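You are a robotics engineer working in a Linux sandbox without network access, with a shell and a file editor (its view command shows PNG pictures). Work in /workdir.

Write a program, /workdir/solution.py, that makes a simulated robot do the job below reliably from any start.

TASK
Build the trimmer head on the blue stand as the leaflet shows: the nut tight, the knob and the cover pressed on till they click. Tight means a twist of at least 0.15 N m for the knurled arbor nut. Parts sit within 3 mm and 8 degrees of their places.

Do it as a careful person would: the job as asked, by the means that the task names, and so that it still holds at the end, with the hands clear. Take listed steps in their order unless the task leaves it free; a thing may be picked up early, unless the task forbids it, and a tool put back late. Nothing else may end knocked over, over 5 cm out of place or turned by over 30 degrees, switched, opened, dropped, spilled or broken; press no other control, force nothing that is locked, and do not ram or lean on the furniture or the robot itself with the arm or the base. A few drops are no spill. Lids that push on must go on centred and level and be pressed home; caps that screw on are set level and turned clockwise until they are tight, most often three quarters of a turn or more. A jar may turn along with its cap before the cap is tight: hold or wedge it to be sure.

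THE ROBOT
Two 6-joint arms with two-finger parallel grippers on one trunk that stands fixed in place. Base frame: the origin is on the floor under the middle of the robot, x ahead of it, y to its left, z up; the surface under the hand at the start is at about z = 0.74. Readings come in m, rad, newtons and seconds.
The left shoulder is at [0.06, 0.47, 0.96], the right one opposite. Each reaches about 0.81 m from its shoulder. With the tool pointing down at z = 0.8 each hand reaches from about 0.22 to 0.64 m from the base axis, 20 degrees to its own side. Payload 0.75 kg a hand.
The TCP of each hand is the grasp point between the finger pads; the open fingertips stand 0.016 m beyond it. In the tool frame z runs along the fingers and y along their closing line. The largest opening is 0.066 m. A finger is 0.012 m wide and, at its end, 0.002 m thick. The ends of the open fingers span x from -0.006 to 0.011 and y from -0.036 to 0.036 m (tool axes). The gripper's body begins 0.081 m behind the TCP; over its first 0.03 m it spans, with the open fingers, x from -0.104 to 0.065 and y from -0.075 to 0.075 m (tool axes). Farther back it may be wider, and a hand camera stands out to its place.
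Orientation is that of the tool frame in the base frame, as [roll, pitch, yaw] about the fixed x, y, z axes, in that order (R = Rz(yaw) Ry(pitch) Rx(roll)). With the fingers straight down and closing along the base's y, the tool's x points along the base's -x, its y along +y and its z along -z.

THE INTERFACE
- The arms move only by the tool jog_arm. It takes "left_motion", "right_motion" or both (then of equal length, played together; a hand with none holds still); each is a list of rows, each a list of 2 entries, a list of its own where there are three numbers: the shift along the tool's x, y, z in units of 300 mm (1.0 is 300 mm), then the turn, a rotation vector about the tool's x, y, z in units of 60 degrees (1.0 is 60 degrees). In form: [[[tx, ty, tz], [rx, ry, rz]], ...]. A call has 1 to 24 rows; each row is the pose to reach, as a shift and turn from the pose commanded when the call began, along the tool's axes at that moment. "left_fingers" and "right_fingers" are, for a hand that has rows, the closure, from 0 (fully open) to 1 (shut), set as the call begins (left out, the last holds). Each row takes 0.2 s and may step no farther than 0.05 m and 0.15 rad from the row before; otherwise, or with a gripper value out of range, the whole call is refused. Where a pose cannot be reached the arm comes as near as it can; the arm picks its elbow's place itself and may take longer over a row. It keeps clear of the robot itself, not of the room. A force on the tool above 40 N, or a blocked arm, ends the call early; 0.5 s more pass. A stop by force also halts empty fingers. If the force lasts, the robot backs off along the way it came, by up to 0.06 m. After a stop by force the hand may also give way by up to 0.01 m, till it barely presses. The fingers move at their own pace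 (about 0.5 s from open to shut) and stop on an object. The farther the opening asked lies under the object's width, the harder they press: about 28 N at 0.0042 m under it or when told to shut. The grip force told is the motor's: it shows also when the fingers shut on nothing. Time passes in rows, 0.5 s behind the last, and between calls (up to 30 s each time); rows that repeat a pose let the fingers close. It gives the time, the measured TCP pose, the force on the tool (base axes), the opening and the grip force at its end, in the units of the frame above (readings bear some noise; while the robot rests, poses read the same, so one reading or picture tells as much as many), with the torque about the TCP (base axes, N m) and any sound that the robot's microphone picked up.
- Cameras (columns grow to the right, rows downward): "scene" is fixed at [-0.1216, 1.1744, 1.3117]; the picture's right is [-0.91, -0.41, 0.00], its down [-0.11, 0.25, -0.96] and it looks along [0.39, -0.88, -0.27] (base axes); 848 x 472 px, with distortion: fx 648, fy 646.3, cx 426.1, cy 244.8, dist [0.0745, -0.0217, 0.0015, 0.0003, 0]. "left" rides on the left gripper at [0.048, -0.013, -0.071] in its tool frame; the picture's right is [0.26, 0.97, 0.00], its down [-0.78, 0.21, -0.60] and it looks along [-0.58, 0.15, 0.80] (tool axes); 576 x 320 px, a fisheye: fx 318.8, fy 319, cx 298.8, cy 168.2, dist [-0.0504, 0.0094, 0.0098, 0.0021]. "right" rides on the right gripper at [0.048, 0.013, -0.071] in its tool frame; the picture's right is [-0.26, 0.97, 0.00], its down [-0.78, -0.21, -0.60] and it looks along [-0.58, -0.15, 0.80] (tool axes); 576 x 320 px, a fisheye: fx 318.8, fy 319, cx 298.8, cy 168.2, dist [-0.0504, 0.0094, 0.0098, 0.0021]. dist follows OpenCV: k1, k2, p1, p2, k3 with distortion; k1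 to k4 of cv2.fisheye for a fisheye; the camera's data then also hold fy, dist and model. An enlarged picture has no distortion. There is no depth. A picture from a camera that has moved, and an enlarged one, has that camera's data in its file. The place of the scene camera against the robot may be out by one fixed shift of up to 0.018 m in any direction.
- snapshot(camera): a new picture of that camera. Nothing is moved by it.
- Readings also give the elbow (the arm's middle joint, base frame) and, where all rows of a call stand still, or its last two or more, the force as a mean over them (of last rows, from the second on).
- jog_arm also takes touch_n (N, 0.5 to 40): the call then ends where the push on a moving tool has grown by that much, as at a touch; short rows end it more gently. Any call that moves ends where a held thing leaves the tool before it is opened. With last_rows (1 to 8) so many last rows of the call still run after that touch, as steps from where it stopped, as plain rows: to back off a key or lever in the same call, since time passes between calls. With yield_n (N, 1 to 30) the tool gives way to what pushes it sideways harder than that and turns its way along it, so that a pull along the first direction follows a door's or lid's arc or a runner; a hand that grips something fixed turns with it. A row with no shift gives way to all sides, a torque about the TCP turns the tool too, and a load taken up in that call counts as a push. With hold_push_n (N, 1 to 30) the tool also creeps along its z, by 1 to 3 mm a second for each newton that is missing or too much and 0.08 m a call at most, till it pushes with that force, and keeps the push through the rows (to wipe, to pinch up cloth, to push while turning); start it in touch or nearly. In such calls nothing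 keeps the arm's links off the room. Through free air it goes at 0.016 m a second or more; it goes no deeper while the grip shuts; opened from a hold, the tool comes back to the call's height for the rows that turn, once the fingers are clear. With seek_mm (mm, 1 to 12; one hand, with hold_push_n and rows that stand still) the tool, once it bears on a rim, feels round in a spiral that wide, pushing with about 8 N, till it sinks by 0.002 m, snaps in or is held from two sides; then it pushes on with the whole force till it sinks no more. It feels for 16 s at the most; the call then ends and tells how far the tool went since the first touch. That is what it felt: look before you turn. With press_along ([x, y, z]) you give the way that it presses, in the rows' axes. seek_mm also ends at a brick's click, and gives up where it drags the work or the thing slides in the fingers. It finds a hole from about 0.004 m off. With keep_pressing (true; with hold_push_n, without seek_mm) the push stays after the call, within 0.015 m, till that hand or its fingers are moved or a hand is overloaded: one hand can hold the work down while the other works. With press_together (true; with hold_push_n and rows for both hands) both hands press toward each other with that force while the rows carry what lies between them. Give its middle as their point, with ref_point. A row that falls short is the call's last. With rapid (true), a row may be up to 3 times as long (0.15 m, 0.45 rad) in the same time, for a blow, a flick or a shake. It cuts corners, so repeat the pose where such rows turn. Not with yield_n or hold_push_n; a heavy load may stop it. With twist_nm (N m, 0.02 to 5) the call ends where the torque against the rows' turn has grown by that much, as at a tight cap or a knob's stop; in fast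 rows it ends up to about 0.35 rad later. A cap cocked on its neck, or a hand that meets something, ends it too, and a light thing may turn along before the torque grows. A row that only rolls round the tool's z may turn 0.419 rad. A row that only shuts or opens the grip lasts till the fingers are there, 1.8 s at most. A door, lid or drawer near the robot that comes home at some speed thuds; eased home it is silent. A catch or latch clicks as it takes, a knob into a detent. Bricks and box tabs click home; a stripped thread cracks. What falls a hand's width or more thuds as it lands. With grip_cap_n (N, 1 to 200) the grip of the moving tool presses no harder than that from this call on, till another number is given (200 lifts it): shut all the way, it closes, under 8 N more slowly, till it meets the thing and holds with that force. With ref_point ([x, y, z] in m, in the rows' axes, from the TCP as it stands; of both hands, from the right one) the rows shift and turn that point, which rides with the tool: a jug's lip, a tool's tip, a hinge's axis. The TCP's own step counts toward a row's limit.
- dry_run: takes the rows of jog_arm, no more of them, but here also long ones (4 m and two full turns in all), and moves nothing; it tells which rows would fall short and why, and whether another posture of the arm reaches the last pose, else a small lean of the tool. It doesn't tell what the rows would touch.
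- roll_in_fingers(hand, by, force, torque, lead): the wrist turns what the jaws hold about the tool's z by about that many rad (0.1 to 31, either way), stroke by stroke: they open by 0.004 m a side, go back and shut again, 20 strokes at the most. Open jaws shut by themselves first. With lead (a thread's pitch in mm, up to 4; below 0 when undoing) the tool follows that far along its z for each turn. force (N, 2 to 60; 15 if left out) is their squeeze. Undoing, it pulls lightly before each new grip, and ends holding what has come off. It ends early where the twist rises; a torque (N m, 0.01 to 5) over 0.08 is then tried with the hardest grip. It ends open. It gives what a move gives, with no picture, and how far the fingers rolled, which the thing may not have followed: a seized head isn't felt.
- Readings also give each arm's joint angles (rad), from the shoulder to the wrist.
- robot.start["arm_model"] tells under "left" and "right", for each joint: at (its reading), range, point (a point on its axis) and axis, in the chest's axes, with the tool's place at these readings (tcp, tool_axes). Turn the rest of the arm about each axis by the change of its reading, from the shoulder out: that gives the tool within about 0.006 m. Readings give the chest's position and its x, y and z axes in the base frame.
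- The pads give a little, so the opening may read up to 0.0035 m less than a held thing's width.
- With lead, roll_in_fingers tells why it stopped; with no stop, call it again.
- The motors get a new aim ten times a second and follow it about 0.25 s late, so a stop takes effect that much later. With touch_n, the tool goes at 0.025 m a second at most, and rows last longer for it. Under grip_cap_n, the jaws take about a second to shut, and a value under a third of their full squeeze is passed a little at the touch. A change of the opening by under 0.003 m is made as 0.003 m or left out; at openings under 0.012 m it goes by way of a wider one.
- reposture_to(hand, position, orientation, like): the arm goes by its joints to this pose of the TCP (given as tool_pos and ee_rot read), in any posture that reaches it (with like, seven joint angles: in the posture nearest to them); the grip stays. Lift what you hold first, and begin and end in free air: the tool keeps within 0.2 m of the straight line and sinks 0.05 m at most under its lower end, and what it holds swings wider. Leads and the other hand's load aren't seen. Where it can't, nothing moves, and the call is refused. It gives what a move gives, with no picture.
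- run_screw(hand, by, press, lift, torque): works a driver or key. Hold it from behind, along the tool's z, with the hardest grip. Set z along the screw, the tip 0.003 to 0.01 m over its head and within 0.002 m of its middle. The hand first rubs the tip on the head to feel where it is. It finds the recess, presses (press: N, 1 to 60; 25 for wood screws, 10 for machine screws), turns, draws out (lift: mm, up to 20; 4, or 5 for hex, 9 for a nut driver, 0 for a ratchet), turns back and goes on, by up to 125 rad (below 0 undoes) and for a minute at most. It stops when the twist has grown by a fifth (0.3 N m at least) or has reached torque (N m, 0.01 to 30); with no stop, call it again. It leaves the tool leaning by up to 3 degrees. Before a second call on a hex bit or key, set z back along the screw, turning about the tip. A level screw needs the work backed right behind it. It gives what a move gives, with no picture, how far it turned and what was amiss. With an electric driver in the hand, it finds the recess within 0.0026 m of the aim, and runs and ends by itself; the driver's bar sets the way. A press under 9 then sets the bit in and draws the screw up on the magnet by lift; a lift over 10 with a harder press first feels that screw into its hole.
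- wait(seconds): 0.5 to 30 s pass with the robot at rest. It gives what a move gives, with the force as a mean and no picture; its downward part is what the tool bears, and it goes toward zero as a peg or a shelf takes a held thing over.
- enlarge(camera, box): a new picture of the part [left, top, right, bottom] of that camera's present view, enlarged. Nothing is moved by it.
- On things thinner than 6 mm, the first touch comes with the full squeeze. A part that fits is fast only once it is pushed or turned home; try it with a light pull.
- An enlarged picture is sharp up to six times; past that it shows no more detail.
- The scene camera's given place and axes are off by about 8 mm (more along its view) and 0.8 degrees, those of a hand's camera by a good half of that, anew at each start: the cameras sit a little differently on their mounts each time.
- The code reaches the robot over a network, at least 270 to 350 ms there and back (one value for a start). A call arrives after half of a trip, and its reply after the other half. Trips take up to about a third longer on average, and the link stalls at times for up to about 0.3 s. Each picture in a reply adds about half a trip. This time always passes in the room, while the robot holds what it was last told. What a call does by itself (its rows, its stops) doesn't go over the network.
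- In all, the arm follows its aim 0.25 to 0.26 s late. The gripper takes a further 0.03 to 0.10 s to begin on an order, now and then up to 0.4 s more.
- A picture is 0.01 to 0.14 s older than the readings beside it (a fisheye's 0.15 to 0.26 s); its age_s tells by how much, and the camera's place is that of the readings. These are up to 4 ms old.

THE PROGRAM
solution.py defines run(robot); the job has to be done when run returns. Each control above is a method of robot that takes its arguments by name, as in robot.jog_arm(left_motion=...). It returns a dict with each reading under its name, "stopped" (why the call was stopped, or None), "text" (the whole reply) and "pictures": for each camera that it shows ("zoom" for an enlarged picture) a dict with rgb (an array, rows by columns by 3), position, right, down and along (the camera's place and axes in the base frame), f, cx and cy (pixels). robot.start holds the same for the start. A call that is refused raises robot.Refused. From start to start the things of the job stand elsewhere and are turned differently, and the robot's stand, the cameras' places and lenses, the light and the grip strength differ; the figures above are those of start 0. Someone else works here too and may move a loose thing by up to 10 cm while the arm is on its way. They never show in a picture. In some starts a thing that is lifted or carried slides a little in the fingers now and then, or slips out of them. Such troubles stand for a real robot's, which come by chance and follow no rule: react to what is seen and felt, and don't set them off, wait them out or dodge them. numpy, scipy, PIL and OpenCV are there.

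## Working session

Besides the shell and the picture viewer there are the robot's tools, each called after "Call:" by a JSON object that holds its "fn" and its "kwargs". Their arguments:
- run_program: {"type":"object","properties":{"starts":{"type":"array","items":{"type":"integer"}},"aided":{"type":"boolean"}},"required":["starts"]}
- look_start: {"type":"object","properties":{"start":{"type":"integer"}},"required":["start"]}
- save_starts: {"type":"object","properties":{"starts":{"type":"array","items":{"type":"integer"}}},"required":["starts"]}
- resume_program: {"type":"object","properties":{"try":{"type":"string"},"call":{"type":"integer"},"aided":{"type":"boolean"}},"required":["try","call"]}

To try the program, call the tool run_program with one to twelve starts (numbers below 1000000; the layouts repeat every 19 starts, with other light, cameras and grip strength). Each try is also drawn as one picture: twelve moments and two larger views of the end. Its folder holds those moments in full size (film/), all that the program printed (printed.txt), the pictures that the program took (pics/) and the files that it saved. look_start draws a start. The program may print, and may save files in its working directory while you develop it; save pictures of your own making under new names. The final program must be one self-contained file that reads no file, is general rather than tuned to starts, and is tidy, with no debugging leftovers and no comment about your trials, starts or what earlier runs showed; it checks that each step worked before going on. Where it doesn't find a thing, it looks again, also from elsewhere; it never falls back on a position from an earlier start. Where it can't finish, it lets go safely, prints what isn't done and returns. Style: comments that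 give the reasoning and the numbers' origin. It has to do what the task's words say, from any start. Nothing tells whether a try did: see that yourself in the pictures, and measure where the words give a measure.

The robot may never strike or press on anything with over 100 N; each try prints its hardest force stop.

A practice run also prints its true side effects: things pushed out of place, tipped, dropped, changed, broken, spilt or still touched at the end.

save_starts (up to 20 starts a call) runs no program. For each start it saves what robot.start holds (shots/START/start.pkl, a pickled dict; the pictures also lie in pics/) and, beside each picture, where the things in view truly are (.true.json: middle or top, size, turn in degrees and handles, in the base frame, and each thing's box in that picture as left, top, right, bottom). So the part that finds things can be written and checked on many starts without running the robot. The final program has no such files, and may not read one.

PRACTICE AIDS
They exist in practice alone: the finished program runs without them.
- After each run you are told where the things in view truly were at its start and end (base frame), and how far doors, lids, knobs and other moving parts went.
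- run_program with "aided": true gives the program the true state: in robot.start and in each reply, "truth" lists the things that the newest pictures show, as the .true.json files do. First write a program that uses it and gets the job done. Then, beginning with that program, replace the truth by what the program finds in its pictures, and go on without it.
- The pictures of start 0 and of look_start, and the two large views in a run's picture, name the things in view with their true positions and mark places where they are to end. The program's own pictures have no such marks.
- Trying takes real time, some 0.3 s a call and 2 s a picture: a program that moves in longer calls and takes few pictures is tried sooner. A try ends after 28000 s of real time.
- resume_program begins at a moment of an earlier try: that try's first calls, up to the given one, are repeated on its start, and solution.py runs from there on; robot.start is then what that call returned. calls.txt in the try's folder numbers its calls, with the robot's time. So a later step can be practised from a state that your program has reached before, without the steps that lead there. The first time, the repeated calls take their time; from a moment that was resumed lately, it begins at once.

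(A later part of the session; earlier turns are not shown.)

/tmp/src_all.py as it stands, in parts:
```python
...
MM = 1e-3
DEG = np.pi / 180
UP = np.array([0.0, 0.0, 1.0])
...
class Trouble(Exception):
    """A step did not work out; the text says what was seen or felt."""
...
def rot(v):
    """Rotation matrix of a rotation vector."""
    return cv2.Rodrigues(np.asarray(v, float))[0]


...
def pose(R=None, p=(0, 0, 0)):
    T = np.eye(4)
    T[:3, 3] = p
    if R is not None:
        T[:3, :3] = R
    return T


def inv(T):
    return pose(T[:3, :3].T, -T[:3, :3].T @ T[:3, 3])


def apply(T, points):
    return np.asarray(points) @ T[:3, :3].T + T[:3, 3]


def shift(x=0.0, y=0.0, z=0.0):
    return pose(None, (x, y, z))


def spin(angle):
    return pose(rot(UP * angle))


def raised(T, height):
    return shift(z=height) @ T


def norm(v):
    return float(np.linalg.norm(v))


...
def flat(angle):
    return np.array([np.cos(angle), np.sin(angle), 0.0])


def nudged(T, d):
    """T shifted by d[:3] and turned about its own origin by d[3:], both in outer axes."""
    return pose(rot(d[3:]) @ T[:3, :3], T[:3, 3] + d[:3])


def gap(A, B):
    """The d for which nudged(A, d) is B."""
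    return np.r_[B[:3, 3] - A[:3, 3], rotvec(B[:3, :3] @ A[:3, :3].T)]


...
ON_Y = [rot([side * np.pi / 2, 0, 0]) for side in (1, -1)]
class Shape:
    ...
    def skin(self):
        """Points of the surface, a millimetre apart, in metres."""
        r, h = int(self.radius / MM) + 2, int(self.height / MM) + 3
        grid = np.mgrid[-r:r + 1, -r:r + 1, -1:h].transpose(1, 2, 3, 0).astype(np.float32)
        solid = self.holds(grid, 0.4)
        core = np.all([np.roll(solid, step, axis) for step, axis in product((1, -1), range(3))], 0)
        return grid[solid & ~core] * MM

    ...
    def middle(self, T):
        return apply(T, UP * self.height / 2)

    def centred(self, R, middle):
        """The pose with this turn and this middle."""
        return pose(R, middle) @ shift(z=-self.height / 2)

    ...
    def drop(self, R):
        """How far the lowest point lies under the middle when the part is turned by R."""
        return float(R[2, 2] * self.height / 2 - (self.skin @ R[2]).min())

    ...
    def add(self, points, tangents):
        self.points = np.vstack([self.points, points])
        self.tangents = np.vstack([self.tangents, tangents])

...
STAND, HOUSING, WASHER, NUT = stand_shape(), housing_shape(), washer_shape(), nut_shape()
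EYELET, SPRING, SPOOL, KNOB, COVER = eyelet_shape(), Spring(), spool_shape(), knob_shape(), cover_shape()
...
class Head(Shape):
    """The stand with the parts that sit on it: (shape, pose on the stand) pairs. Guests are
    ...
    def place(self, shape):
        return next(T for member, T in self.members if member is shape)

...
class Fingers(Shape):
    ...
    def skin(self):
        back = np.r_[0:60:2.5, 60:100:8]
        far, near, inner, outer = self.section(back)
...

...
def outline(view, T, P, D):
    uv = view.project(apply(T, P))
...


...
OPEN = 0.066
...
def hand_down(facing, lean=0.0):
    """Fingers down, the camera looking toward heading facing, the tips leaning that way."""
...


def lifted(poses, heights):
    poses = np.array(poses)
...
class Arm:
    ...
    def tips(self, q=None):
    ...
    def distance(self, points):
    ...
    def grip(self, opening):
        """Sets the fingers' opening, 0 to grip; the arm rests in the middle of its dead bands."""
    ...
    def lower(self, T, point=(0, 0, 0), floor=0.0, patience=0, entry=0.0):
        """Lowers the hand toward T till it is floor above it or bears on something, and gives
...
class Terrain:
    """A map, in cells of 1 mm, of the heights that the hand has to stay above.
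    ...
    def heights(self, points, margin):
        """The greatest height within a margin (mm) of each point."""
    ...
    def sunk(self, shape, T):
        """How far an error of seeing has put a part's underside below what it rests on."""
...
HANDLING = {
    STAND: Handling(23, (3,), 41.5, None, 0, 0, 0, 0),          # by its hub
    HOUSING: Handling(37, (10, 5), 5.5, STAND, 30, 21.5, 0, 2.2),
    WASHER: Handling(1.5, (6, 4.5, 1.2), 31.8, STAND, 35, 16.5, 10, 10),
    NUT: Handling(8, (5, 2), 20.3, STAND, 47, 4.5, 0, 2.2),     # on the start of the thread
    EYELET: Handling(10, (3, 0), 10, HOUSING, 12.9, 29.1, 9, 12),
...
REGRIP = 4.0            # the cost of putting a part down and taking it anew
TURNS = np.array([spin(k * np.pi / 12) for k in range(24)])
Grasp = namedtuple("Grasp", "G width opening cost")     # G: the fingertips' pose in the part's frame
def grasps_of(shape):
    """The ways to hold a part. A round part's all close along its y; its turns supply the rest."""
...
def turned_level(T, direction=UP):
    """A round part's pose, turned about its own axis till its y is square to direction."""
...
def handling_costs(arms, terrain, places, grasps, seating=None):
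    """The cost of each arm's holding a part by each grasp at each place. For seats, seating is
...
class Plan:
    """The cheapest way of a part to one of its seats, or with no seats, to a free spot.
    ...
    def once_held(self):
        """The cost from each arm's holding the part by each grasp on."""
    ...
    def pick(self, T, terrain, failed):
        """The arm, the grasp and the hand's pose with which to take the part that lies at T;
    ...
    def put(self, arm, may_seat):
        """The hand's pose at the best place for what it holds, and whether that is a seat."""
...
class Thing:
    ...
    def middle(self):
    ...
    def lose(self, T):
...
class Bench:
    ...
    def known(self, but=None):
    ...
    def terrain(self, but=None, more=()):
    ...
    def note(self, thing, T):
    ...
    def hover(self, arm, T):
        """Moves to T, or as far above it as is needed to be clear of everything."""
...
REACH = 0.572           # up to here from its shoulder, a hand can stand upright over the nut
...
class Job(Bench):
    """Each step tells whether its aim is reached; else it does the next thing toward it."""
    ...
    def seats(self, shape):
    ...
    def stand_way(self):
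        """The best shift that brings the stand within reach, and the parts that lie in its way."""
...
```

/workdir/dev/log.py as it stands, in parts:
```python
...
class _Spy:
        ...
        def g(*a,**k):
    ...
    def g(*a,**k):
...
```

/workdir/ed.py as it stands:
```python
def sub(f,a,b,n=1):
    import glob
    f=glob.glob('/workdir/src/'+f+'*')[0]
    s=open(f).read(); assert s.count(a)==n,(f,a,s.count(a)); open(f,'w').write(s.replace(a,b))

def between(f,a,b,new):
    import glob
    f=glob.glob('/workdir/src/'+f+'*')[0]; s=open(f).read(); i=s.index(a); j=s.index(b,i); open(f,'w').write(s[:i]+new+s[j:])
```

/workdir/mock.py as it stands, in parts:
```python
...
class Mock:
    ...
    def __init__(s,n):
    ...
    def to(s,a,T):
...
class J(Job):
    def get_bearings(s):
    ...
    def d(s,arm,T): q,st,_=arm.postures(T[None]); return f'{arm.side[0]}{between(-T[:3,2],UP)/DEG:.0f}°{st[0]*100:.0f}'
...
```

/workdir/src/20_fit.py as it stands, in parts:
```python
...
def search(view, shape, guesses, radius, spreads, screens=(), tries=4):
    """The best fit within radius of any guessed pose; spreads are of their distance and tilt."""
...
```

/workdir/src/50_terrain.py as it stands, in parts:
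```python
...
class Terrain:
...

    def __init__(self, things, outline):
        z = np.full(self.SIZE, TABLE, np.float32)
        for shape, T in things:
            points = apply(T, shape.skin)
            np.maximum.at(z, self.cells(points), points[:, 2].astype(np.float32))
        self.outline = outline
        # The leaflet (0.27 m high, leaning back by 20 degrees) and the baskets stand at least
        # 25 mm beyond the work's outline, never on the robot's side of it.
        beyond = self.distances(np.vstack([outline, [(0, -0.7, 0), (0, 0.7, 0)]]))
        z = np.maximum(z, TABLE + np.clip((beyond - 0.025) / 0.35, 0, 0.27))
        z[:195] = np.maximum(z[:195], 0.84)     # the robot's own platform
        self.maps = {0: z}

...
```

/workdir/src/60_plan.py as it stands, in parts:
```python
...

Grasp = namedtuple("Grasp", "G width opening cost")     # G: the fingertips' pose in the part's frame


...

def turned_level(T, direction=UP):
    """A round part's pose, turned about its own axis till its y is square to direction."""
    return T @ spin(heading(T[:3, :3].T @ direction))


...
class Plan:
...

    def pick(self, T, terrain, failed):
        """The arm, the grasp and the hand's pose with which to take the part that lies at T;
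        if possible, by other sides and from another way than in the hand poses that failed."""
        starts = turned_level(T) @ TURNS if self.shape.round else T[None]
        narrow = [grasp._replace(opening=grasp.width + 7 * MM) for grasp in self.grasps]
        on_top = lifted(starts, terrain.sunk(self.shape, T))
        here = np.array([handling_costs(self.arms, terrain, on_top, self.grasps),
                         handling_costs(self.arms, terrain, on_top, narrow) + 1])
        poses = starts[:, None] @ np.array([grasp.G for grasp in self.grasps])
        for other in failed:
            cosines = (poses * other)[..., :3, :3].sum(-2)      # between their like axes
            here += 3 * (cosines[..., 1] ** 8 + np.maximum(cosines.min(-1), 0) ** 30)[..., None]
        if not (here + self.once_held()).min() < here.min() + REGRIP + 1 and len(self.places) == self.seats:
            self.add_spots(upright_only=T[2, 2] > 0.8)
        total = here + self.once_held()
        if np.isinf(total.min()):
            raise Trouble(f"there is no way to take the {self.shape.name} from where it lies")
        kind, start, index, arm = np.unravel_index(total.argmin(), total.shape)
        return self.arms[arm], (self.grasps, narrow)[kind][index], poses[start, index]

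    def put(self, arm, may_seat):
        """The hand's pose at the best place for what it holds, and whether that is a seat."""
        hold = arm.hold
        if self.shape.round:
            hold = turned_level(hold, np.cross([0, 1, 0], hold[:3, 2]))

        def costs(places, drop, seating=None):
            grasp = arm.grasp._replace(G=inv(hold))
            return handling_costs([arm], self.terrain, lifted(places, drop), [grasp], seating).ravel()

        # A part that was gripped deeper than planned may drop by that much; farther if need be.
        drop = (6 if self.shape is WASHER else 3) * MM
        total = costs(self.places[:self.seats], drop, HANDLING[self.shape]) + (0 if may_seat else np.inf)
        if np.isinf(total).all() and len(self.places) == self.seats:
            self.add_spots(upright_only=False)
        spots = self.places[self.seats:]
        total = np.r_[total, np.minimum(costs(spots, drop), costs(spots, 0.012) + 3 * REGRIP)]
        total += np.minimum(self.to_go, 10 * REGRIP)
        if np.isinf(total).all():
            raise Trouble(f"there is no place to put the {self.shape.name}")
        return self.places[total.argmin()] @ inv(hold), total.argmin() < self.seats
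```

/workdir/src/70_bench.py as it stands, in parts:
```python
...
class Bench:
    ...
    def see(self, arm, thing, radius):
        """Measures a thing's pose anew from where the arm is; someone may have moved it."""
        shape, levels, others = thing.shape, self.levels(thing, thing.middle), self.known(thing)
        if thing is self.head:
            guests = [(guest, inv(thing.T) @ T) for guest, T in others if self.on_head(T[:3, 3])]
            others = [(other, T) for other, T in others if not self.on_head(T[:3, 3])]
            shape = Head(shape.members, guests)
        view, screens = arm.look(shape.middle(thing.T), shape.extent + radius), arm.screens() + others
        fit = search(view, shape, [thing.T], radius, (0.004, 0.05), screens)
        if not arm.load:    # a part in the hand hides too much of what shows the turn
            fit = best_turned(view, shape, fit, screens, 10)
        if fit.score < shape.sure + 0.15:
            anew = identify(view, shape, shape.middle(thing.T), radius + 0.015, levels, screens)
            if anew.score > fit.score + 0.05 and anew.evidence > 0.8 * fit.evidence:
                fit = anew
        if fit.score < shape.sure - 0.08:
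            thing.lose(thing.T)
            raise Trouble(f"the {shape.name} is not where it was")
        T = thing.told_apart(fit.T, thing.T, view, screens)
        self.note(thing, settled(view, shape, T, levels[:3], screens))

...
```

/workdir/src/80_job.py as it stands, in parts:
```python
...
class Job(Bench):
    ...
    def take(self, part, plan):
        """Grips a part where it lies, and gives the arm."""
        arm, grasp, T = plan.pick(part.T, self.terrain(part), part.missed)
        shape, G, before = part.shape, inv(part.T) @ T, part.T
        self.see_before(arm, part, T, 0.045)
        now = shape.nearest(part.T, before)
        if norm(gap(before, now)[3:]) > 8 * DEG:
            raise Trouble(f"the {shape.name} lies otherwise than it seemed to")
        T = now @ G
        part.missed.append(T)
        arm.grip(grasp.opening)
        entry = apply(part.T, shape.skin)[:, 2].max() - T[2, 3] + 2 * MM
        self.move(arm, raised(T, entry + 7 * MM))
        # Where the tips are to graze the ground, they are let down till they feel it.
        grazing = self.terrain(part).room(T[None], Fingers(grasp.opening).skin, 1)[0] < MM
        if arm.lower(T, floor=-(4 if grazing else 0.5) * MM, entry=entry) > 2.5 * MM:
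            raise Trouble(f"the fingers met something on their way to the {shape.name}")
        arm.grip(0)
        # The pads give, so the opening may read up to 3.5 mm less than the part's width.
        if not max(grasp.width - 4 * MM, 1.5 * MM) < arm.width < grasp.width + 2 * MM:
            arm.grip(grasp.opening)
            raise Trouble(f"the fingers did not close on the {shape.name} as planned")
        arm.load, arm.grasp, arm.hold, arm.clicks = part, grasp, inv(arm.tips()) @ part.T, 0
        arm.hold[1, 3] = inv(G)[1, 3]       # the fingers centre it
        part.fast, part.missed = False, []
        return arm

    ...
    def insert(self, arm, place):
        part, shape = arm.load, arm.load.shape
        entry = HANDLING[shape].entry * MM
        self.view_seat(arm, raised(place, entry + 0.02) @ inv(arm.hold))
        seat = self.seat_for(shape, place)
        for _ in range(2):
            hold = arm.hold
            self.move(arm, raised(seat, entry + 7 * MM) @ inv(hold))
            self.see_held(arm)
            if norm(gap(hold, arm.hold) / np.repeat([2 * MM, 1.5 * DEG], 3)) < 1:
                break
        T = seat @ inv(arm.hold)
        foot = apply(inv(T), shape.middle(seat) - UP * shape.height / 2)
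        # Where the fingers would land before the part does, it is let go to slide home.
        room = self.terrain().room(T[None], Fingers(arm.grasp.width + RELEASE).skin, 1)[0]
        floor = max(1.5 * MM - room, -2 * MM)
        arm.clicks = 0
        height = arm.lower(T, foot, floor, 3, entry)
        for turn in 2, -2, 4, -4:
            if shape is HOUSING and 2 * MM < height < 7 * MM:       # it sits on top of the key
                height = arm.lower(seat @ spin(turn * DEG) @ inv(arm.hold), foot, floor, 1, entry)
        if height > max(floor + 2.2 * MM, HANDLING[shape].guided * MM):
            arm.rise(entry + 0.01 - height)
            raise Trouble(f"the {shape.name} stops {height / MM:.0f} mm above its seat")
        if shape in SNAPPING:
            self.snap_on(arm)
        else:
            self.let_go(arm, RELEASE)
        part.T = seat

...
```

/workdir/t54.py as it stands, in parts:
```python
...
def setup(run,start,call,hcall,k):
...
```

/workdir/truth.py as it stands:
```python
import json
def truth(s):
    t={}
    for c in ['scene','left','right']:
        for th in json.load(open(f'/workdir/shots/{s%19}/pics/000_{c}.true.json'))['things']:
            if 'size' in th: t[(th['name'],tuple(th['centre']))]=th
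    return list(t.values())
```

View /workdir/m.png

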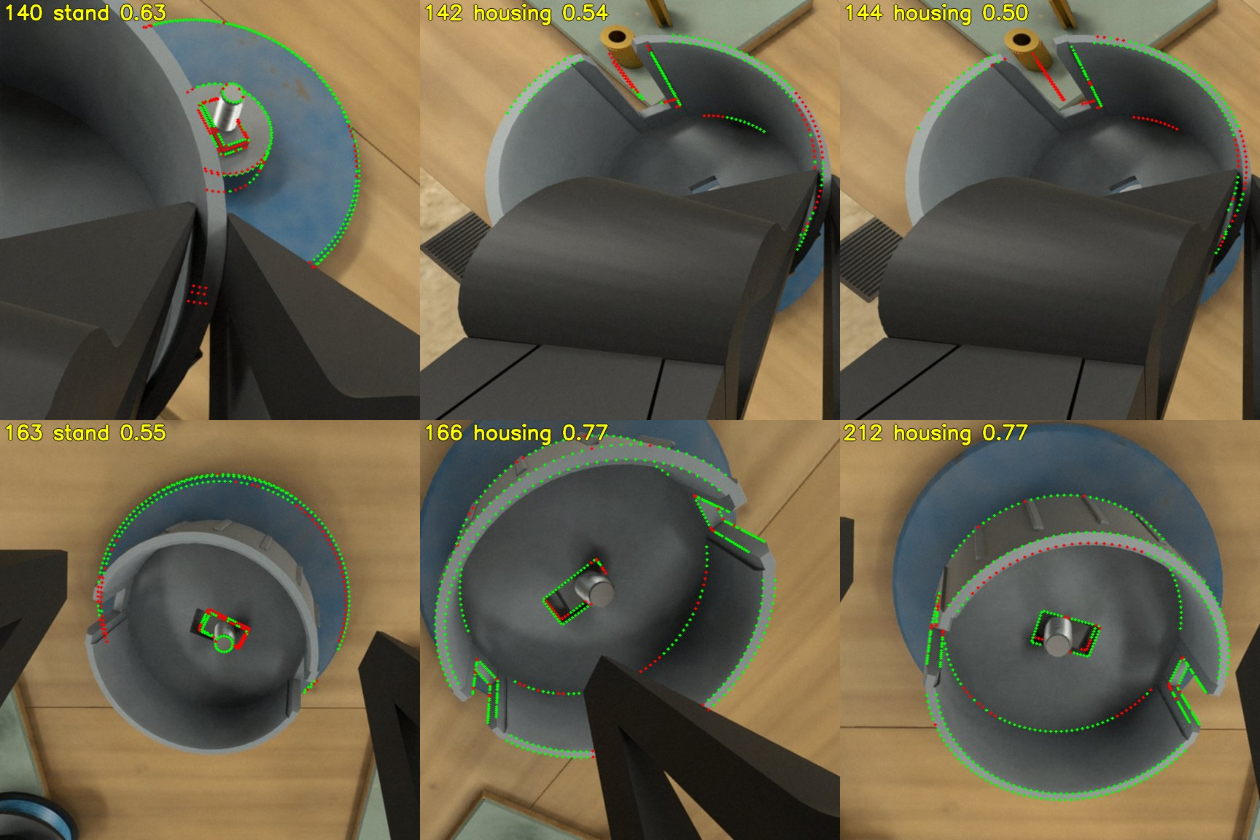

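```bash
cd /workdir && cat > t55.py <<'E'
import glob,re
for f in sorted(glob.glob('runs/0[34][0-9]_start*/log.txt')):
    if int(f[5:8])<33 or f[5:8]=='035': continue
    out=[];ins=False
    for l in open(f):
        if 'MOUNTED housing' in l: break
        if '## >' in l: ins=True; out.append(l.split('##')[1].strip())
        elif '##' in l: ins=False
        elif ins and ' lower ' in l:
            st=l.split('|')[1:]
            if st: out.append(f"{len(st)}:"+re.sub(r'\s+',' ',st[-1].strip()).replace('[ ','[').replace(' ]',']'))
    if len(out)>2: print(f[5:-8],' '.join(out))
E
python3 t55.py
```

```text
033_start202 >40 12:[-0. -0.6 2.1] F6* 2:[-0.4 -0.6 2.2] F6* 2:[0.1 -0.6 2.] F6*
033_start204 >55 12:[0.6 -4. 1.5] F3* >0 12:[-0.8 1.5 -0.2] F8
034_start214 >22 19:[-0.1 -2.1 3.1] F4* 4:[0. -3.4 1.3] F5
037_start765 >20 13:[1.2 -3.1 2.4] F5* 2:[1. -2.4 1.8] F6* >11 12:[0.8 -0.1 -0.3] F2
038_start964 >51 11:[0.3 -6.3 13.4] F4* >41 12:[0.3 0.7 -1.5] F1
039_start1145 >21 10:[0.1 -2.3 4.2] F5* 2:[0.2 -0.9 3.9] F6* 2:[0.3 -0.5 4.2] F5* 2:[0.5 -1.8 4.2] F6* 2:[0.6 -1.5 3.9] F4* >20 10:[-0.4 -1.3 -0.5] F4
040_start1333 >21 >20 12:[-0.1 -0.6 -0.5] F2
040_start1339 >39 20:[0.4 -3.3 5.3] F6* 3:[0.6 -3.1 6.5] F4* 4:[-0.1 -3.5 4.7] F5* 2:[0.2 -2.7 5.8] F4* 5:[-0.3 -2. 5.1] F4* >35 14:[-1. -2.7 3.9] F5* 3:[-0.8 -2.6 4.4] F5* 3:[-0.5 -2.5 4.4] F8* 3:[-1.1 -2.5 3.7] F7* 4:[-0.3 -4.5 5.2] F4* >1 10:[0.4 0.1 -0.8] F6
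040_start1344 >51 13:[-0.6 -0.1 -0.7] F2 >1 13:[3.4 -0.2 2.3] F7* 2:[2.3 0.3 2.1] F4* 3:[2.2 -0.7 2.] F6* 3:[2. -0.5 1.6] F5* >0 11:[0. -0.9 -0.5] F3
040_start1347 >39 >19 12:[0.8 -0.5 0.3] F7
```

```bash
cd /workdir && cat > t56.py <<'E'
import mock,sys,time
from mock import *
Plan.pick=mock._pick
Trouble.__init__=lambda s,m: Exception.__init__(s,m)
rng=np.random.default_rng(1)
def state(n,k):
    r=Mock(n); j=J(r); j.n=n; j.get_bearings()
    if min(a.distance(j.head.middle) for a in j.arms)>=REACH:
        way,_=j.stand_way(); j.note(j.head,shift(*way)@j.head.T)
    for p in list(j.loose[:k]):
        seat=j.seats(p.shape)[0]
        if p.shape is NUT: seat=raised(seat,-.009)
        j.loose.remove(p); j.head.shape=Head(j.head.shape.members+[(p.shape,inv(j.head.T)@seat)])
    return j
def feasible(j,part):
    ter=j.terrain(part); gs=grasps_of(part.shape); T=part.T
    starts=turned_level(T)@TURNS if part.shape.round else T[None]
    return handling_costs(j.arms,ter,starts,[g._replace(opening=g.width+.007) for g in gs]).min()
if __name__=='__main__':
  for k in map(int,sys.argv[2:]):
    res={}
    for n in range(19):
        j=state(n,k); part=j.loose[0]; sh=part.shape; out=j.outline.copy(); start=part.middle
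        t2=Terrain([*j.boards,*j.known(part)],np.array([[.2,-.8,0],[.9,-.8,0],[.9,.8,0],[.2,.8,0]]))
        for rep in range(6):
            ri=rng.integers(len(sh.rests))
            for _ in range(400):
                R=rot(UP*rng.uniform(0,6.28))@sh.rests[ri]
                if sys.argv[1]=='in': c=j.head.middle+rng.uniform(.01,.04)*flat(rng.uniform(0,6.28))
                elif sys.argv[1]=='rim': c=j.head.middle+rng.uniform(.055,.11)*flat(rng.uniform(0,6.28))
                else: c=start+rng.normal(0,.025,3)
                P=apply(sh.centred(R,np.r_[c[:2],0]),sh.skin[::5]); h=t2.heights(P,0)
                if np.ptp(h)<.0035 and h.max()<.78: break
            else: continue
            j.outline=out; j.note(part,sh.centred(R,np.r_[c[:2],h.max()+sh.drop(R)]))
            res.setdefault(int(ri)//2,[]).append(feasible(j,part))
    print(sys.argv[1],sh.name,{r:f'{np.isfinite(v).sum()}({(np.array(v)<15).sum()})/{len(v)}' for r,v in sorted(res.items())},flush=True)
E
(timeout 560 python3 t56.py in 1 2 3 5 > o1.txt 2>&1; timeout 200 python3 t56.py rim 1 2 3 5 >> o1.txt 2>&1) & timeout 560 python3 t56.py near 0 1 2 3 4 5 6 7 8 > o2.txt 2>&1; wait; cat o1.txt o2.txt
```

```text
in washer {0: '6(6)/34'}
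in nut {0: '19(19)/19', 1: '10(10)/28'}
in eyelet {0: '13(13)/18', 1: '10(10)/17', 2: '8(8)/14'}
in spring {0: '18(18)/18', 1: '5(5)/16'}
rim washer {0: '102(102)/114'}
rim nut {0: '54(54)/57', 1: '46(46)/57'}
rim eyelet {0: '32(32)/37', 1: '33(33)/45', 2: '30(30)/32'}
rim spring {0: '46(46)/47', 1: '61(61)/67'}
near housing {0: '83(83)/89'}
near washer {0: '114(114)/114'}
near nut {0: '49(49)/49', 1: '56(56)/58'}
near eyelet {0: '34(34)/35', 1: '38(38)/40', 2: '38(38)/39'}
near eyelet {0: '42(41)/42', 1: '42(42)/44', 2: '25(25)/25'}
near spring {0: '53(53)/53', 1: '48(48)/49'}
near spool {0: '78(78)/78'}
near knob {0: '111(111)/113'}
near cover {0: '73(73)/73'}
```

```bash
cd /workdir && cat > t57.py <<'E'
from t56 import *
import copy
def variants(j,part):
    ter=j.terrain(part); sh=part.shape; gs=grasps_of(sh); T=part.T
    starts=turned_level(T)@TURNS if sh.round else T[None]; up=starts[0][2,:3]
    def ok(gs,play=7,slide=0,turn=0,ter=ter):
        g2=[g._replace(opening=g.width+play*MM,G=nudged(g.G,np.r_[s*slide*MM*np.cross(g.G[:3,1],up),t*turn*DEG*up])) for g in gs for s in ((1,-1) if slide else (1,)) for t in ((1,-1) if turn else (1,))]
        return bool(np.isfinite(handling_costs(j.arms,ter,starts,g2).min()))
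    if ok(gs): return [1]*9
    more=gs
    if sh is WASHER: more=[Grasp(shift(z=(5.05*abs(np.sin(l))+.3)*MM)@pose(hand_down(f,l)),gs[0].width,0,0) for f in (0,np.pi) for l in np.radians([-25,-20,-15,-10,10,15,20,25])]
    if sh in (NUT,SPRING): more=[Grasp(shift(z=sh.height/2)@pose(ON_Y[0])@pose(hand_down(f,l))@shift(z=d*MM),sh.height,0,0) for f in (0,np.pi) for l in np.radians([0,5,10]) for d in (0,4)]
    ring=np.array([part.middle+(sh.radius+.03)*flat(k*np.pi/6) for k in range(12)]); t3=Terrain([*j.boards,*j.known(part)],np.vstack([j.outline,ring]))
    r=[0,ok(gs,4),ok(gs,7,4),ok(gs,4,4),ok(gs,8,0,15) or ok(gs,10,0,30),ok(more),ok(more,4) or ok(more,4,3),ok(gs,ter=t3)]
    return r+[any(r)]
np.set_printoptions(precision=0)
print('base p4 slide p4slide turn more more4 fence any')
for k in map(int,sys.argv[2:]):
    res={}
    for n in range(19):
        j=state(n,k); part=j.loose[0]; sh=part.shape; out=j.outline.copy(); start=part.middle
        t2=Terrain([*j.boards,*j.known(part)],np.array([[.2,-.8,0],[.9,-.8,0],[.9,.8,0],[.2,.8,0]]))
        for rep in range(5):
            ri=rng.integers(len(sh.rests))
            for _ in range(1500):
                R=rot(UP*rng.uniform(0,6.28))@sh.rests[ri]
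                if sys.argv[1]=='in': c=j.head.middle+rng.uniform(.01,.04)*flat(rng.uniform(0,6.28))
                elif sys.argv[1]=='rim': c=j.head.middle+rng.uniform(.055,.11)*flat(rng.uniform(0,6.28))
                else: c=start+rng.normal(0,.025,3)
                P=apply(sh.centred(R,np.r_[c[:2],0]),sh.skin[::5]); h=t2.heights(P,1)
                if np.ptp(h)<.0035 and h.max()<.78: break
            else: continue
            j.outline=out; j.note(part,sh.centred(R,np.r_[c[:2],h.max()+sh.drop(R)]))
            res.setdefault(min(int(ri)//2,1),[]).append(variants(j,part))
    for r,v in sorted(res.items()): print(sys.argv[1],sh.name,r,np.sum(v,0),len(v),flush=True)
E
(timeout 560 python3 t57.py in 1 2 3 5 > o1.txt 2>&1) & (timeout 280 python3 t57.py rim 1 2 3 5 > o2.txt 2>&1; timeout 280 python3 t57.py near 0 2 3 4 7 >> o2.txt 2>&1); wait; cat o1.txt o2.txt
```

```text
base p4 slide p4slide turn more more4 fence any
in washer 0 [17 53 44 71 30 45 63 17 88] 95
in nut 0 [47 47 47 47 47 47 47 47 47] 47
in nut 1 [25 25 27 31 39 45 45 25 48] 48
in eyelet 0 [24 26 25 27 31 24 28 24 31] 32
in eyelet 1 [30 37 34 38 60 30 40 30 61] 63
in spring 0 [45 45 45 45 45 45 45 45 45] 45
in spring 1 [ 2  2  2  2  2 49 50  2 50] 50
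base p4 slide p4slide turn more more4 fence any
rim washer 0 [83 84 86 86 85 86 89 89 93] 95
rim nut 0 [51 51 51 51 51 51 51 51 51] 51
rim nut 1 [37 38 40 41 43 39 40 39 43] 44
rim eyelet 0 [20 20 21 21 24 20 21 22 24] 24
rim eyelet 1 [58 58 58 58 64 58 58 62 66] 71
rim spring 0 [45 45 45 45 45 45 45 45 45] 45
rim spring 1 [45 45 46 46 49 48 48 48 50] 50
base p4 slide p4slide turn more more4 fence any
near housing 0 [92 92 92 92 93 92 92 92 93] 95
near nut 0 [41 41 41 41 41 41 41 41 41] 41
near nut 1 [52 53 52 54 53 54 54 52 54] 54
near eyelet 0 [25 25 25 25 26 25 25 25 26] 26
near eyelet 1 [65 65 66 67 69 65 67 67 69] 69
near eyelet 0 [29 29 29 29 30 29 29 29 30] 30
near eyelet 1 [64 64 64 64 65 64 64 64 65] 65
near knob 0 [95 95 95 95 95 95 95 95 95] 95
```

```bash
cd /workdir && cat > t58.py <<'E'
import glob,re,numpy as np
for f in sorted(glob.glob('runs/0[34][0-9]_start*/log.txt')):
    if int(f[5:8])<33 or f[5:8]=='035': continue
    for l in open(f):
        m=re.search(r'\[(\d+) \d+\]\s+see \w (.*) d \[(.*?)\]',l)
        if m:
            sc=[float(x[3:7]) for x in m[2].split()]; d=np.array(m[3].split(),float); n=m[2][:3]
            if max(sc)<(.42 if n=='spr' else .55): print(f[5:-8],m[1],m[2],d)
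E
python3 t58.py | cut -c1-200; grep -n "sure" src/10_shape.py; sed -n '/^def identify/,/^def settled/p' src/20_fit.py
```

```text
033_start204 243 sta0.49/320 sta0.51/322 sta0.46/300 sta0.50/315 [ 6.6  2.8  5.  -0.  -0.3  2.4]
034_start242 598 sta0.45/280 sta0.40/282 [-0.4 -1.4 -4.  -0.  -0.   0.6]
034_start242 640 sta0.43/337 sta0.41/340 [ 0.6 -0.8  0.4  0.1 -0.  -0.1]
040_start1333 320 eye0.03/151 eye0.27/153 eye0.46/100 [ 23.9  16.7  -0.7   4.6 -28.2 -71. ]
040_start1333 322 eye0.49/103 eye0.24/176 eye0.39/134 [ 0.6 -3.8 -0.5  1.  -2.8  1.1]
040_start1333 342 eye0.36/98 eye0.32/170 eye0.46/104 [-2.6 -6.8  5.7 -1.2  8.2 -1.5]
040_start1344 164 hou0.35/494 hou0.46/483 hou0.29/486 hou0.41/488 hou0.36/477 hou0.46/490 [-3.9 -2.1  2.7  5.4 -2.7  4.1]
21:        self.sure = 0.5             # true fits score 0.6 to 0.9, chance ones up to 0.4
def identify(view, shape, point, radius, levels, screens):
    """Fits a part of unknown pose that is seen near point and rests at one of these heights."""
    eye = view.eye[:3, 3]
    ray = (point - eye) / (point - eye)[2]
    # Sliding an outline keeps its perspective, which for a tall thing changes within 2 cm.
    steps = np.linspace(-radius, radius, 7) if shape.height > 0.06 else [0]

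    def best_of(turns):
        guesses = [shape.centred(R, eye + ray * (level + shape.drop(R) - eye[2]) + [x, y, 0])
                   for R, level, x, y in product(turns, levels, steps, steps)]
        fit = search(view, shape, guesses, radius / np.sqrt(len(steps)), (0.004, 0.1), screens, tries=6)
        if shape.ends_alike and end_evidence(view, shape, fit.T, screens) < 0:
            fit = refine(view, shape, shape.flipped(fit.T), firmness(0.002, 0.1, 0.1), screens, (4, 3))
        return best_turned(view, shape, fit, screens, 0)

    fit = best_of(resting_turns(shape))
    if fit.score < shape.sure + 0.22 and not isinstance(shape, Head):
        # Seen edge-on, a washer would fit any seam of the table.
        leaning = best_of([R for R in leaning_turns(shape)
                           if shape is not WASHER or abs(R[:, 2] @ unit(ray)) > 0.5])
        if leaning.score > fit.score + 0.06:
            return leaning
    return fit


def settled(view, shape, T, levels, screens):
```

```bash
cd /workdir && cp -r src keep/src040 && cat > e5.py <<'E'
from ed import sub
sub('70','''        if fit.score < shape.sure - 0.08:
            thing.lose''','''        # A thing that is found where it was needs less proof than one that seems to have moved.
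        if fit.score < shape.sure + (0.05 if norm(shape.middle(fit.T) - thing.middle) > 0.01 else -0.08):
            thing.lose''')
sub('80','''        for turn in 2, -2, 4, -4:
            if shape is HOUSING and 2 * MM < height < 7 * MM:       # it sits on top of the key
                height = arm.lower(seat @ spin(turn * DEG) @ inv(arm.hold), foot, floor, 1, entry)
''','')
sub('50','''    def __init__(self, things, outline):''','''    def __init__(self, things, outline, berth=0.025):''')
sub('50','''        self.outline = outline
''','''        self.things, self.outline = things, outline
''')
sub('50','''(beyond - 0.025) / 0.35''','''(beyond - berth) / 0.35''')
sub('60','''Grasp = namedtuple("Grasp", "G width opening cost")     # G: the fingertips' pose in the part's frame
''','''# G: the fingertips' pose in the part's frame; slack: how much less than width they may close to.
Grasp = namedtuple("Grasp", "G width opening cost slack", defaults=[0])
# For a part that has fallen into a corner, best first: the fingers' play (mm), how far they
# are slid along the part (mm) and how far they are turned against it (degrees).
MAKESHIFTS = [(7, 0, 0), (5, 3, 0), (5, -3, 0), (7, 0, 90), (4, 0, 15), (4, 0, -15),
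              (4, 6, 0), (4, -6, 0), (4, 0, 30), (4, 0, -30), (3, 9, 0), (3, -9, 0)]
''')
sub('60','''def turned_level(T, direction=UP):''','''def makeshift(shape, grasp, up, play, slide, turn):
    """A grasp that deviates from the proper one; up is the vertical in the part's frame."""
    G = nudged(grasp.G, np.r_[slide * MM * np.cross(grasp.G[:3, 1], up), turn * DEG * up])
    width = 2 * np.abs((shape.skin - G[:3, 3]) @ G[:3, 1]).max() if turn else grasp.width
    if width + play * MM > OPEN:
        return grasp
    return Grasp(G, width, width + play * MM, grasp.cost, max(width - grasp.width, 0))


def turned_level(T, direction=UP):''')
sub('60','''    def pick(self, T, terrain, failed):''','''    def pick(self, T, terrain, failed, cramped=False):''')
sub('60','''        narrow = [grasp._replace(opening=grasp.width + 7 * MM) for grasp in self.grasps]
        on_top = lifted(starts, terrain.sunk(self.shape, T))
        here = np.array([handling_costs(self.arms, terrain, on_top, self.grasps),
                         handling_costs(self.arms, terrain, on_top, narrow) + 1])
        poses = starts[:, None] @ np.array([grasp.G for grasp in self.grasps])
''','''        kinds = [self.grasps] + [[makeshift(self.shape, grasp, starts[0, 2, :3], *how) for grasp in self.grasps]
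                                 for how in (MAKESHIFTS if cramped else MAKESHIFTS[:1])]
        on_top = lifted(starts, terrain.sunk(self.shape, T))
        here = np.array([handling_costs(self.arms, terrain, on_top, kind) + k for k, kind in enumerate(kinds)])
        poses = np.array([starts[:, None] @ [grasp.G for grasp in kind] for kind in kinds])
''')
sub('60','''        total = here + self.once_held()
        if np.isinf(total.min()):
            raise Trouble(f"there is no way to take the {self.shape.name} from where it lies")
        kind, start, index, arm = np.unravel_index(total.argmin(), total.shape)
        return self.arms[arm], (self.grasps, narrow)[kind][index], poses[start, index]
''','''        total = here + self.once_held()
        if total.min() > 10 * REGRIP and not cramped:
            # The gripper's body does not fill the corners of its bounds, so these may go farther out.
            return self.pick(T, Terrain(terrain.things, terrain.outline, 0.045), failed, True)
        if np.isinf(total.min()):
            raise Trouble(f"there is no way to take the {self.shape.name} from where it lies")
        kind, start, index, arm = np.unravel_index(total.argmin(), total.shape)
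        return self.arms[arm], kinds[kind][index], poses[kind, start, index]
''')
sub('60','''            hold = turned_level(hold, np.cross([0, 1, 0], hold[:3, 2]))
''','''            by_ends = abs(hold[1, 2]) > 0.8
            hold = turned_level(hold, UP if by_ends else np.cross([0, 1, 0], hold[:3, 2]))
''')
sub('80','''        if not max(grasp.width - 4 * MM, 1.5 * MM) <''','''        if not max(grasp.width - grasp.slack - 4 * MM, 1.5 * MM) <''')
E
PYTHONPATH=. python3 e5.py && cat > t59.py <<'E'
from t56 import *
from t54 import setup
def trial(j,part,failed=()):
    t=time.time(); plan=Plan(j.arms,part.shape,j.terrain(part),j.seats(part.shape))
    try: arm,g,T=plan.pick(part.T,j.terrain(part),list(failed))
    except Trouble: return 'NO'
    arm.hold,arm.grasp=inv(T)@part.T,g
    try: P,seat=plan.put(arm,True)
    except Trouble: return 'NOPUT'
    return f'{J.d(0,arm,T)} w{g.width*1e3:.0f}+{(g.opening-g.width)*1e3:.0f} {">" if seat else "_"}{J.d(0,arm,P)[1:]} {time.time()-t:.0f}s'
if sys.argv[1]=='real':
    print(trial(*setup('040',1333,351,315,3))); print(trial(*setup('040',1342,178,177,1)));print(trial(*setup('039',1154,134,132,0)))
for k in map(int,sys.argv[2:]):
    res=[]
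    for n in range(19):
        j=state(n,k); part=j.loose[0]; sh=part.shape; out=j.outline.copy(); start=part.middle
        t2=Terrain([*j.boards,*j.known(part)],np.array([[.2,-.8,0],[.9,-.8,0],[.9,.8,0],[.2,.8,0]]))
        ri=rng.integers(2*(len(sh.rests)>2),len(sh.rests))
        for _ in range(1500):
            R=rot(UP*rng.uniform(0,6.28))@sh.rests[ri]
            c=j.head.middle+rng.uniform(.01,.04)*flat(rng.uniform(0,6.28))
            P=apply(sh.centred(R,np.r_[c[:2],0]),sh.skin[::5]); h=t2.heights(P,1)
            if np.ptp(h)<.0035 and h.max()<.78: break
        else: continue
        j.note(part,sh.centred(R,np.r_[c[:2],h.max()+sh.drop(R)])); res.append(trial(j,part))
    print(sh.name,' | '.join(res),flush=True)
E
(timeout 560 python3 t59.py real 1 2 > o1.txt 2>&1) & timeout 560 python3 t59.py in 3 5 > o2.txt 2>&1; wait; cat o1.txt o2.txt
```

```text
l30°51 w20+14 _30°45 8s
r10°49 w32+5 >10°54 5s
NO
washer l20°50 w42+7 >20°48 4s | r20°51 w32+5 >20°54 4s | r20°51 w32+5 >20°54 4s | r20°50 w32+4 >20°54 4s | l20°52 w32+4 >20°54 4s | l20°58 w32+5 >20°54 4s | r20°48 w32+3 >20°54 4s | r20°56 w32+5 >20°54 4s | l20°53 w42+7 _20°45 4s | r20°47 w32+4 >20°51 4s | l20°57 w32+4 >20°54 4s | r20°52 w32+5 >20°54 4s | r20°54 w32+5 >20°54 5s | l20°47 w42+7 >20°48 4s | l20°50 w32+5 >20°53 4s | l20°57 w32+5 >20°53 3s | r20°54 w32+5 >20°54 4s | r20°59 w32+5 >20°54 4s | r20°56 w32+5 >20°53 4s
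nut l20°52 w20+14 _20°45 2s | l25°50 w26+7 _0°49 3s | r35°54 w20+14 _55°53 2s | r25°49 w20+14 _20°54 2s | r30°56 w20+14 _30°54 2s | l25°58 w20+14 _20°49 2s | r10°55 w20+14 _10°50 2s | l20°54 w20+14 _20°48 2s | r5°55 w20+7 _0°53 2s | r20°44 w20+14 _20°54 2s | l20°53 w26+7 _0°41 2s | r30°51 w20+7 _30°57 2s | r20°50 w26+7 _0°46 3s | l18°54 w20+7 _10°42 2s | l18°53 w20+5 _10°55 3s | l25°47 w20+7 _20°38 2s | r35°59 w20+7 _0°52 3s | r25°57 w20+7 _20°56 3s | l25°51 w20+7 _0°55 3s
eyelet l20°50 w18+14 _20°45 6s | r10°54 w10+7 _10°51 6s | r10°45 w10+14 _10°41 6s | r10°54 w10+7 _10°47 7s | l20°53 w25+4 _20°50 7s | l20°58 w22+4 _20°41 7s | r20°57 w20+5 _20°54 7s | l20°54 w20+14 _20°41 6s | l30°55 w20+5 _30°54 7s | r30°51 w20+7 _30°55 6s | l20°48 w23+4 _20°46 7s | r20°47 w26+4 _20°55 7s | r30°55 w22+4 _30°53 7s | l30°51 w20+5 _30°41 7s | l30°46 w24+4 _30°40 7s | l20°48 w10+14 _20°53 6s | r10°51 w10+5 _10°52 8s | r30°54 w20+14 _30°53 6s | r20°55 w23+4 _20°56 6s
spring l25°56 w30+7 _0°45 3s | r20°51 w36+7 _0°49 3s | r20°43 w36+7 _0°53 3s | l40°58 w30+7 _0°49 3s | l40°52 w30+7 _0°40 3s | r30°54 w35+7 _0°58 3s | r40°54 w30+7 _0°36 3s | r20°56 w36+7 _0°39 2s | r35°52 w30+7 _0°47 3s | r25°37 w36+7 _0°57 3s | l30°52 w30+7 _0°41 3s | l25°54 w36+7 _0°49 3s | r30°49 w30+7 _0°59 2s | l20°54 w36+7 _0°42 2s | l25°56 w36+7 _0°45 2s | r35°54 w30+7 _0°51 2s | r15°55 w36+7 _0°52 3s | r20°57 w36+7 _0°51 3s | l35°49 w30+7 _0°42 3s
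```

```bash
cd /workdir && cat > e5.py <<'E'
from ed import sub
sub('60','''    G = nudged(grasp.G, np.r_[slide * MM * np.cross(grasp.G[:3, 1], up), turn * DEG * up])
''','''    aim = shift(z=HANDLING[shape].grip * MM)
    G = nudged(aim, np.r_[slide * MM * np.cross(grasp.G[:3, 1], up), turn * DEG * up]) @ inv(aim) @ grasp.G
''')
E
PYTHONPATH=. python3 e5.py; (timeout 560 python3 t59.py real 1 2 > o1.txt 2>&1) & timeout 560 python3 t59.py in 3 5 > o2.txt 2>&1; wait; cat o1.txt o2.txt | sed 's/ [0-9]*s//g; s/°[0-9]*//g'; ls dev; cat build.sh
```

```text
l30 w20+14 _30
r10 w32+5 >10
NO
washer NO | r20 w32+5 >20 | r20 w32+5 >20 | r20 w32+4 >20 | l20 w32+4 >20 | l20 w32+5 >20 | r20 w32+3 >20 | r20 w32+5 >20 | r20 w32+4 >20 | r20 w32+4 >20 | l20 w32+4 >20 | r20 w32+5 >20 | r20 w32+5 >20 | l20 w32+4 >20 | l20 w32+5 >20 | l20 w32+5 >20 | r20 w32+5 >20 | r20 w32+5 >20 | r20 w32+5 >20
nut l20 w20+14 _20 | l25 w16+7 _0 | r35 w20+14 _55 | r25 w20+14 _20 | r30 w20+14 _30 | l25 w20+14 _20 | r10 w20+14 _10 | l20 w20+14 _20 | r5 w16+7 _0 | r20 w20+14 _20 | l30 w16+7 _0 | r30 w20+7 _30 | r30 w16+7 _0 | l18 w20+7 _10 | l20 w16+7 _0 | l25 w20+7 _20 | r30 w16+7 _0 | r25 w20+7 _20 | r20 w16+7 _0
eyelet l20 w18+14 _20 | r10 w10+7 _10 | r10 w10+14 _10 | r10 w10+7 _10 | l20 w24+4 _20 | l20 w22+4 _20 | r20 w20+5 _20 | l20 w20+14 _20 | l30 w20+5 _30 | r30 w20+7 _30 | l20 w23+4 _20 | r20 w26+4 _20 | r30 w22+4 _30 | l30 w20+5 _30 | l30 w24+4 _30 | l20 w10+14 _20 | r10 w10+5 _10 | r30 w20+14 _30 | r20 w23+4 _20
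spring l20 w28+7 _0 | r25 w28+7 _0 | r25 w28+7 _0 | r10 w28+7 _0 | l35 w28+7 _0 | r30 w28+7 _0 | r30 w28+7 _0 | r20 w28+7 _0 | r35 w28+7 _0 | r20 w28+7 _0 | l30 w28+7 _0 | l25 w28+7 _0 | r30 w28+7 _0 | l35 w28+7 _0 | l30 w28+7 _0 | r35 w28+7 _0 | r20 w28+7 _0 | r25 w28+7 _0 | l25 w28+7 _0
base0.py
base1.py
c2.py
c3.py
c4.py
collect.py
e1.py
e2.py
e3.py
e4.py
h.py
log.py
m1.py
m2.py
m3.py
p.py
#!/bin/bash
# build.sh [dev main] : concatenates the sources into solution.py
cd /workdir; cat src/*.py "$@" > solution.py; python3 -c "import ast;ast.parse(open('solution.py').read())"
```

```bash
cd /workdir && cat > dev/drop.py <<'E'

# ---- dev: deliberate drops to exercise the recovery
CAP=4200
_ins=Job.insert; _dropped=set(); _rng=[None]
def _insert(s,arm,place):
    part=arm.load; sh=part.shape
    if _rng[0] is None: _rng[0]=np.random.default_rng(int(abs(arm.offsets[0])*1e7))
    rng=_rng[0]
    if sh.name in _dropped or sh is HOUSING: return _ins(s,arm,place)
    _dropped.add(sh.name); entry=HANDLING[sh].entry*MM
    T=raised(place,entry+.012)@inv(arm.hold)
    if sh in (WASHER,NUT,EYELET,SPRING):
        T=shift(*(s.head.T[:3,3]-place[:3,3])*[1,1,0]+rng.uniform(.02,.03)*flat(rng.uniform(0,6.28)))@T
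    else:
        T=nudged(T,gap(T,arm.tips())*rng.uniform(.3,.7))
    s.hover(arm,T); arm.load=None; part.lose(arm.tips()@arm.hold); arm.grip(arm.width+.012); part.failures=0
    raise Trouble(f'the DROP')
Job.insert=_insert
E
./build.sh dev/log.py && python3 hookcheck.py && ./build.sh dev/log.py dev/drop.py && cat hookcheck.py
```

```text
 [shove l20°55 [-0.  0.]] hou:l10°49>10°51 was:l10°37>10°51 nut:l10°46>10°51 eye:l0°35F_0°44 eye:l45°46F_45°38 eye:l0°48>0°52 eye:l10°50>10°56 spr:r30°41>30°53 spo:r30°43>30°53 kno:l20°55>20°48 cov:r30°39>30°53 [shove l6°46 [ 0. -0.]]
left 0
import mock
from mock import *
exec(open('dev/log.py').read(),mock.G); mock.G['_S'].f=open('/tmp/hook.log','w')
r=Mock(0); j=J(r); j.n=0
try: j.build(); j.park()
except Trouble as e: print('TROUBLE',e)
print('\nleft',len(j.loose))
```

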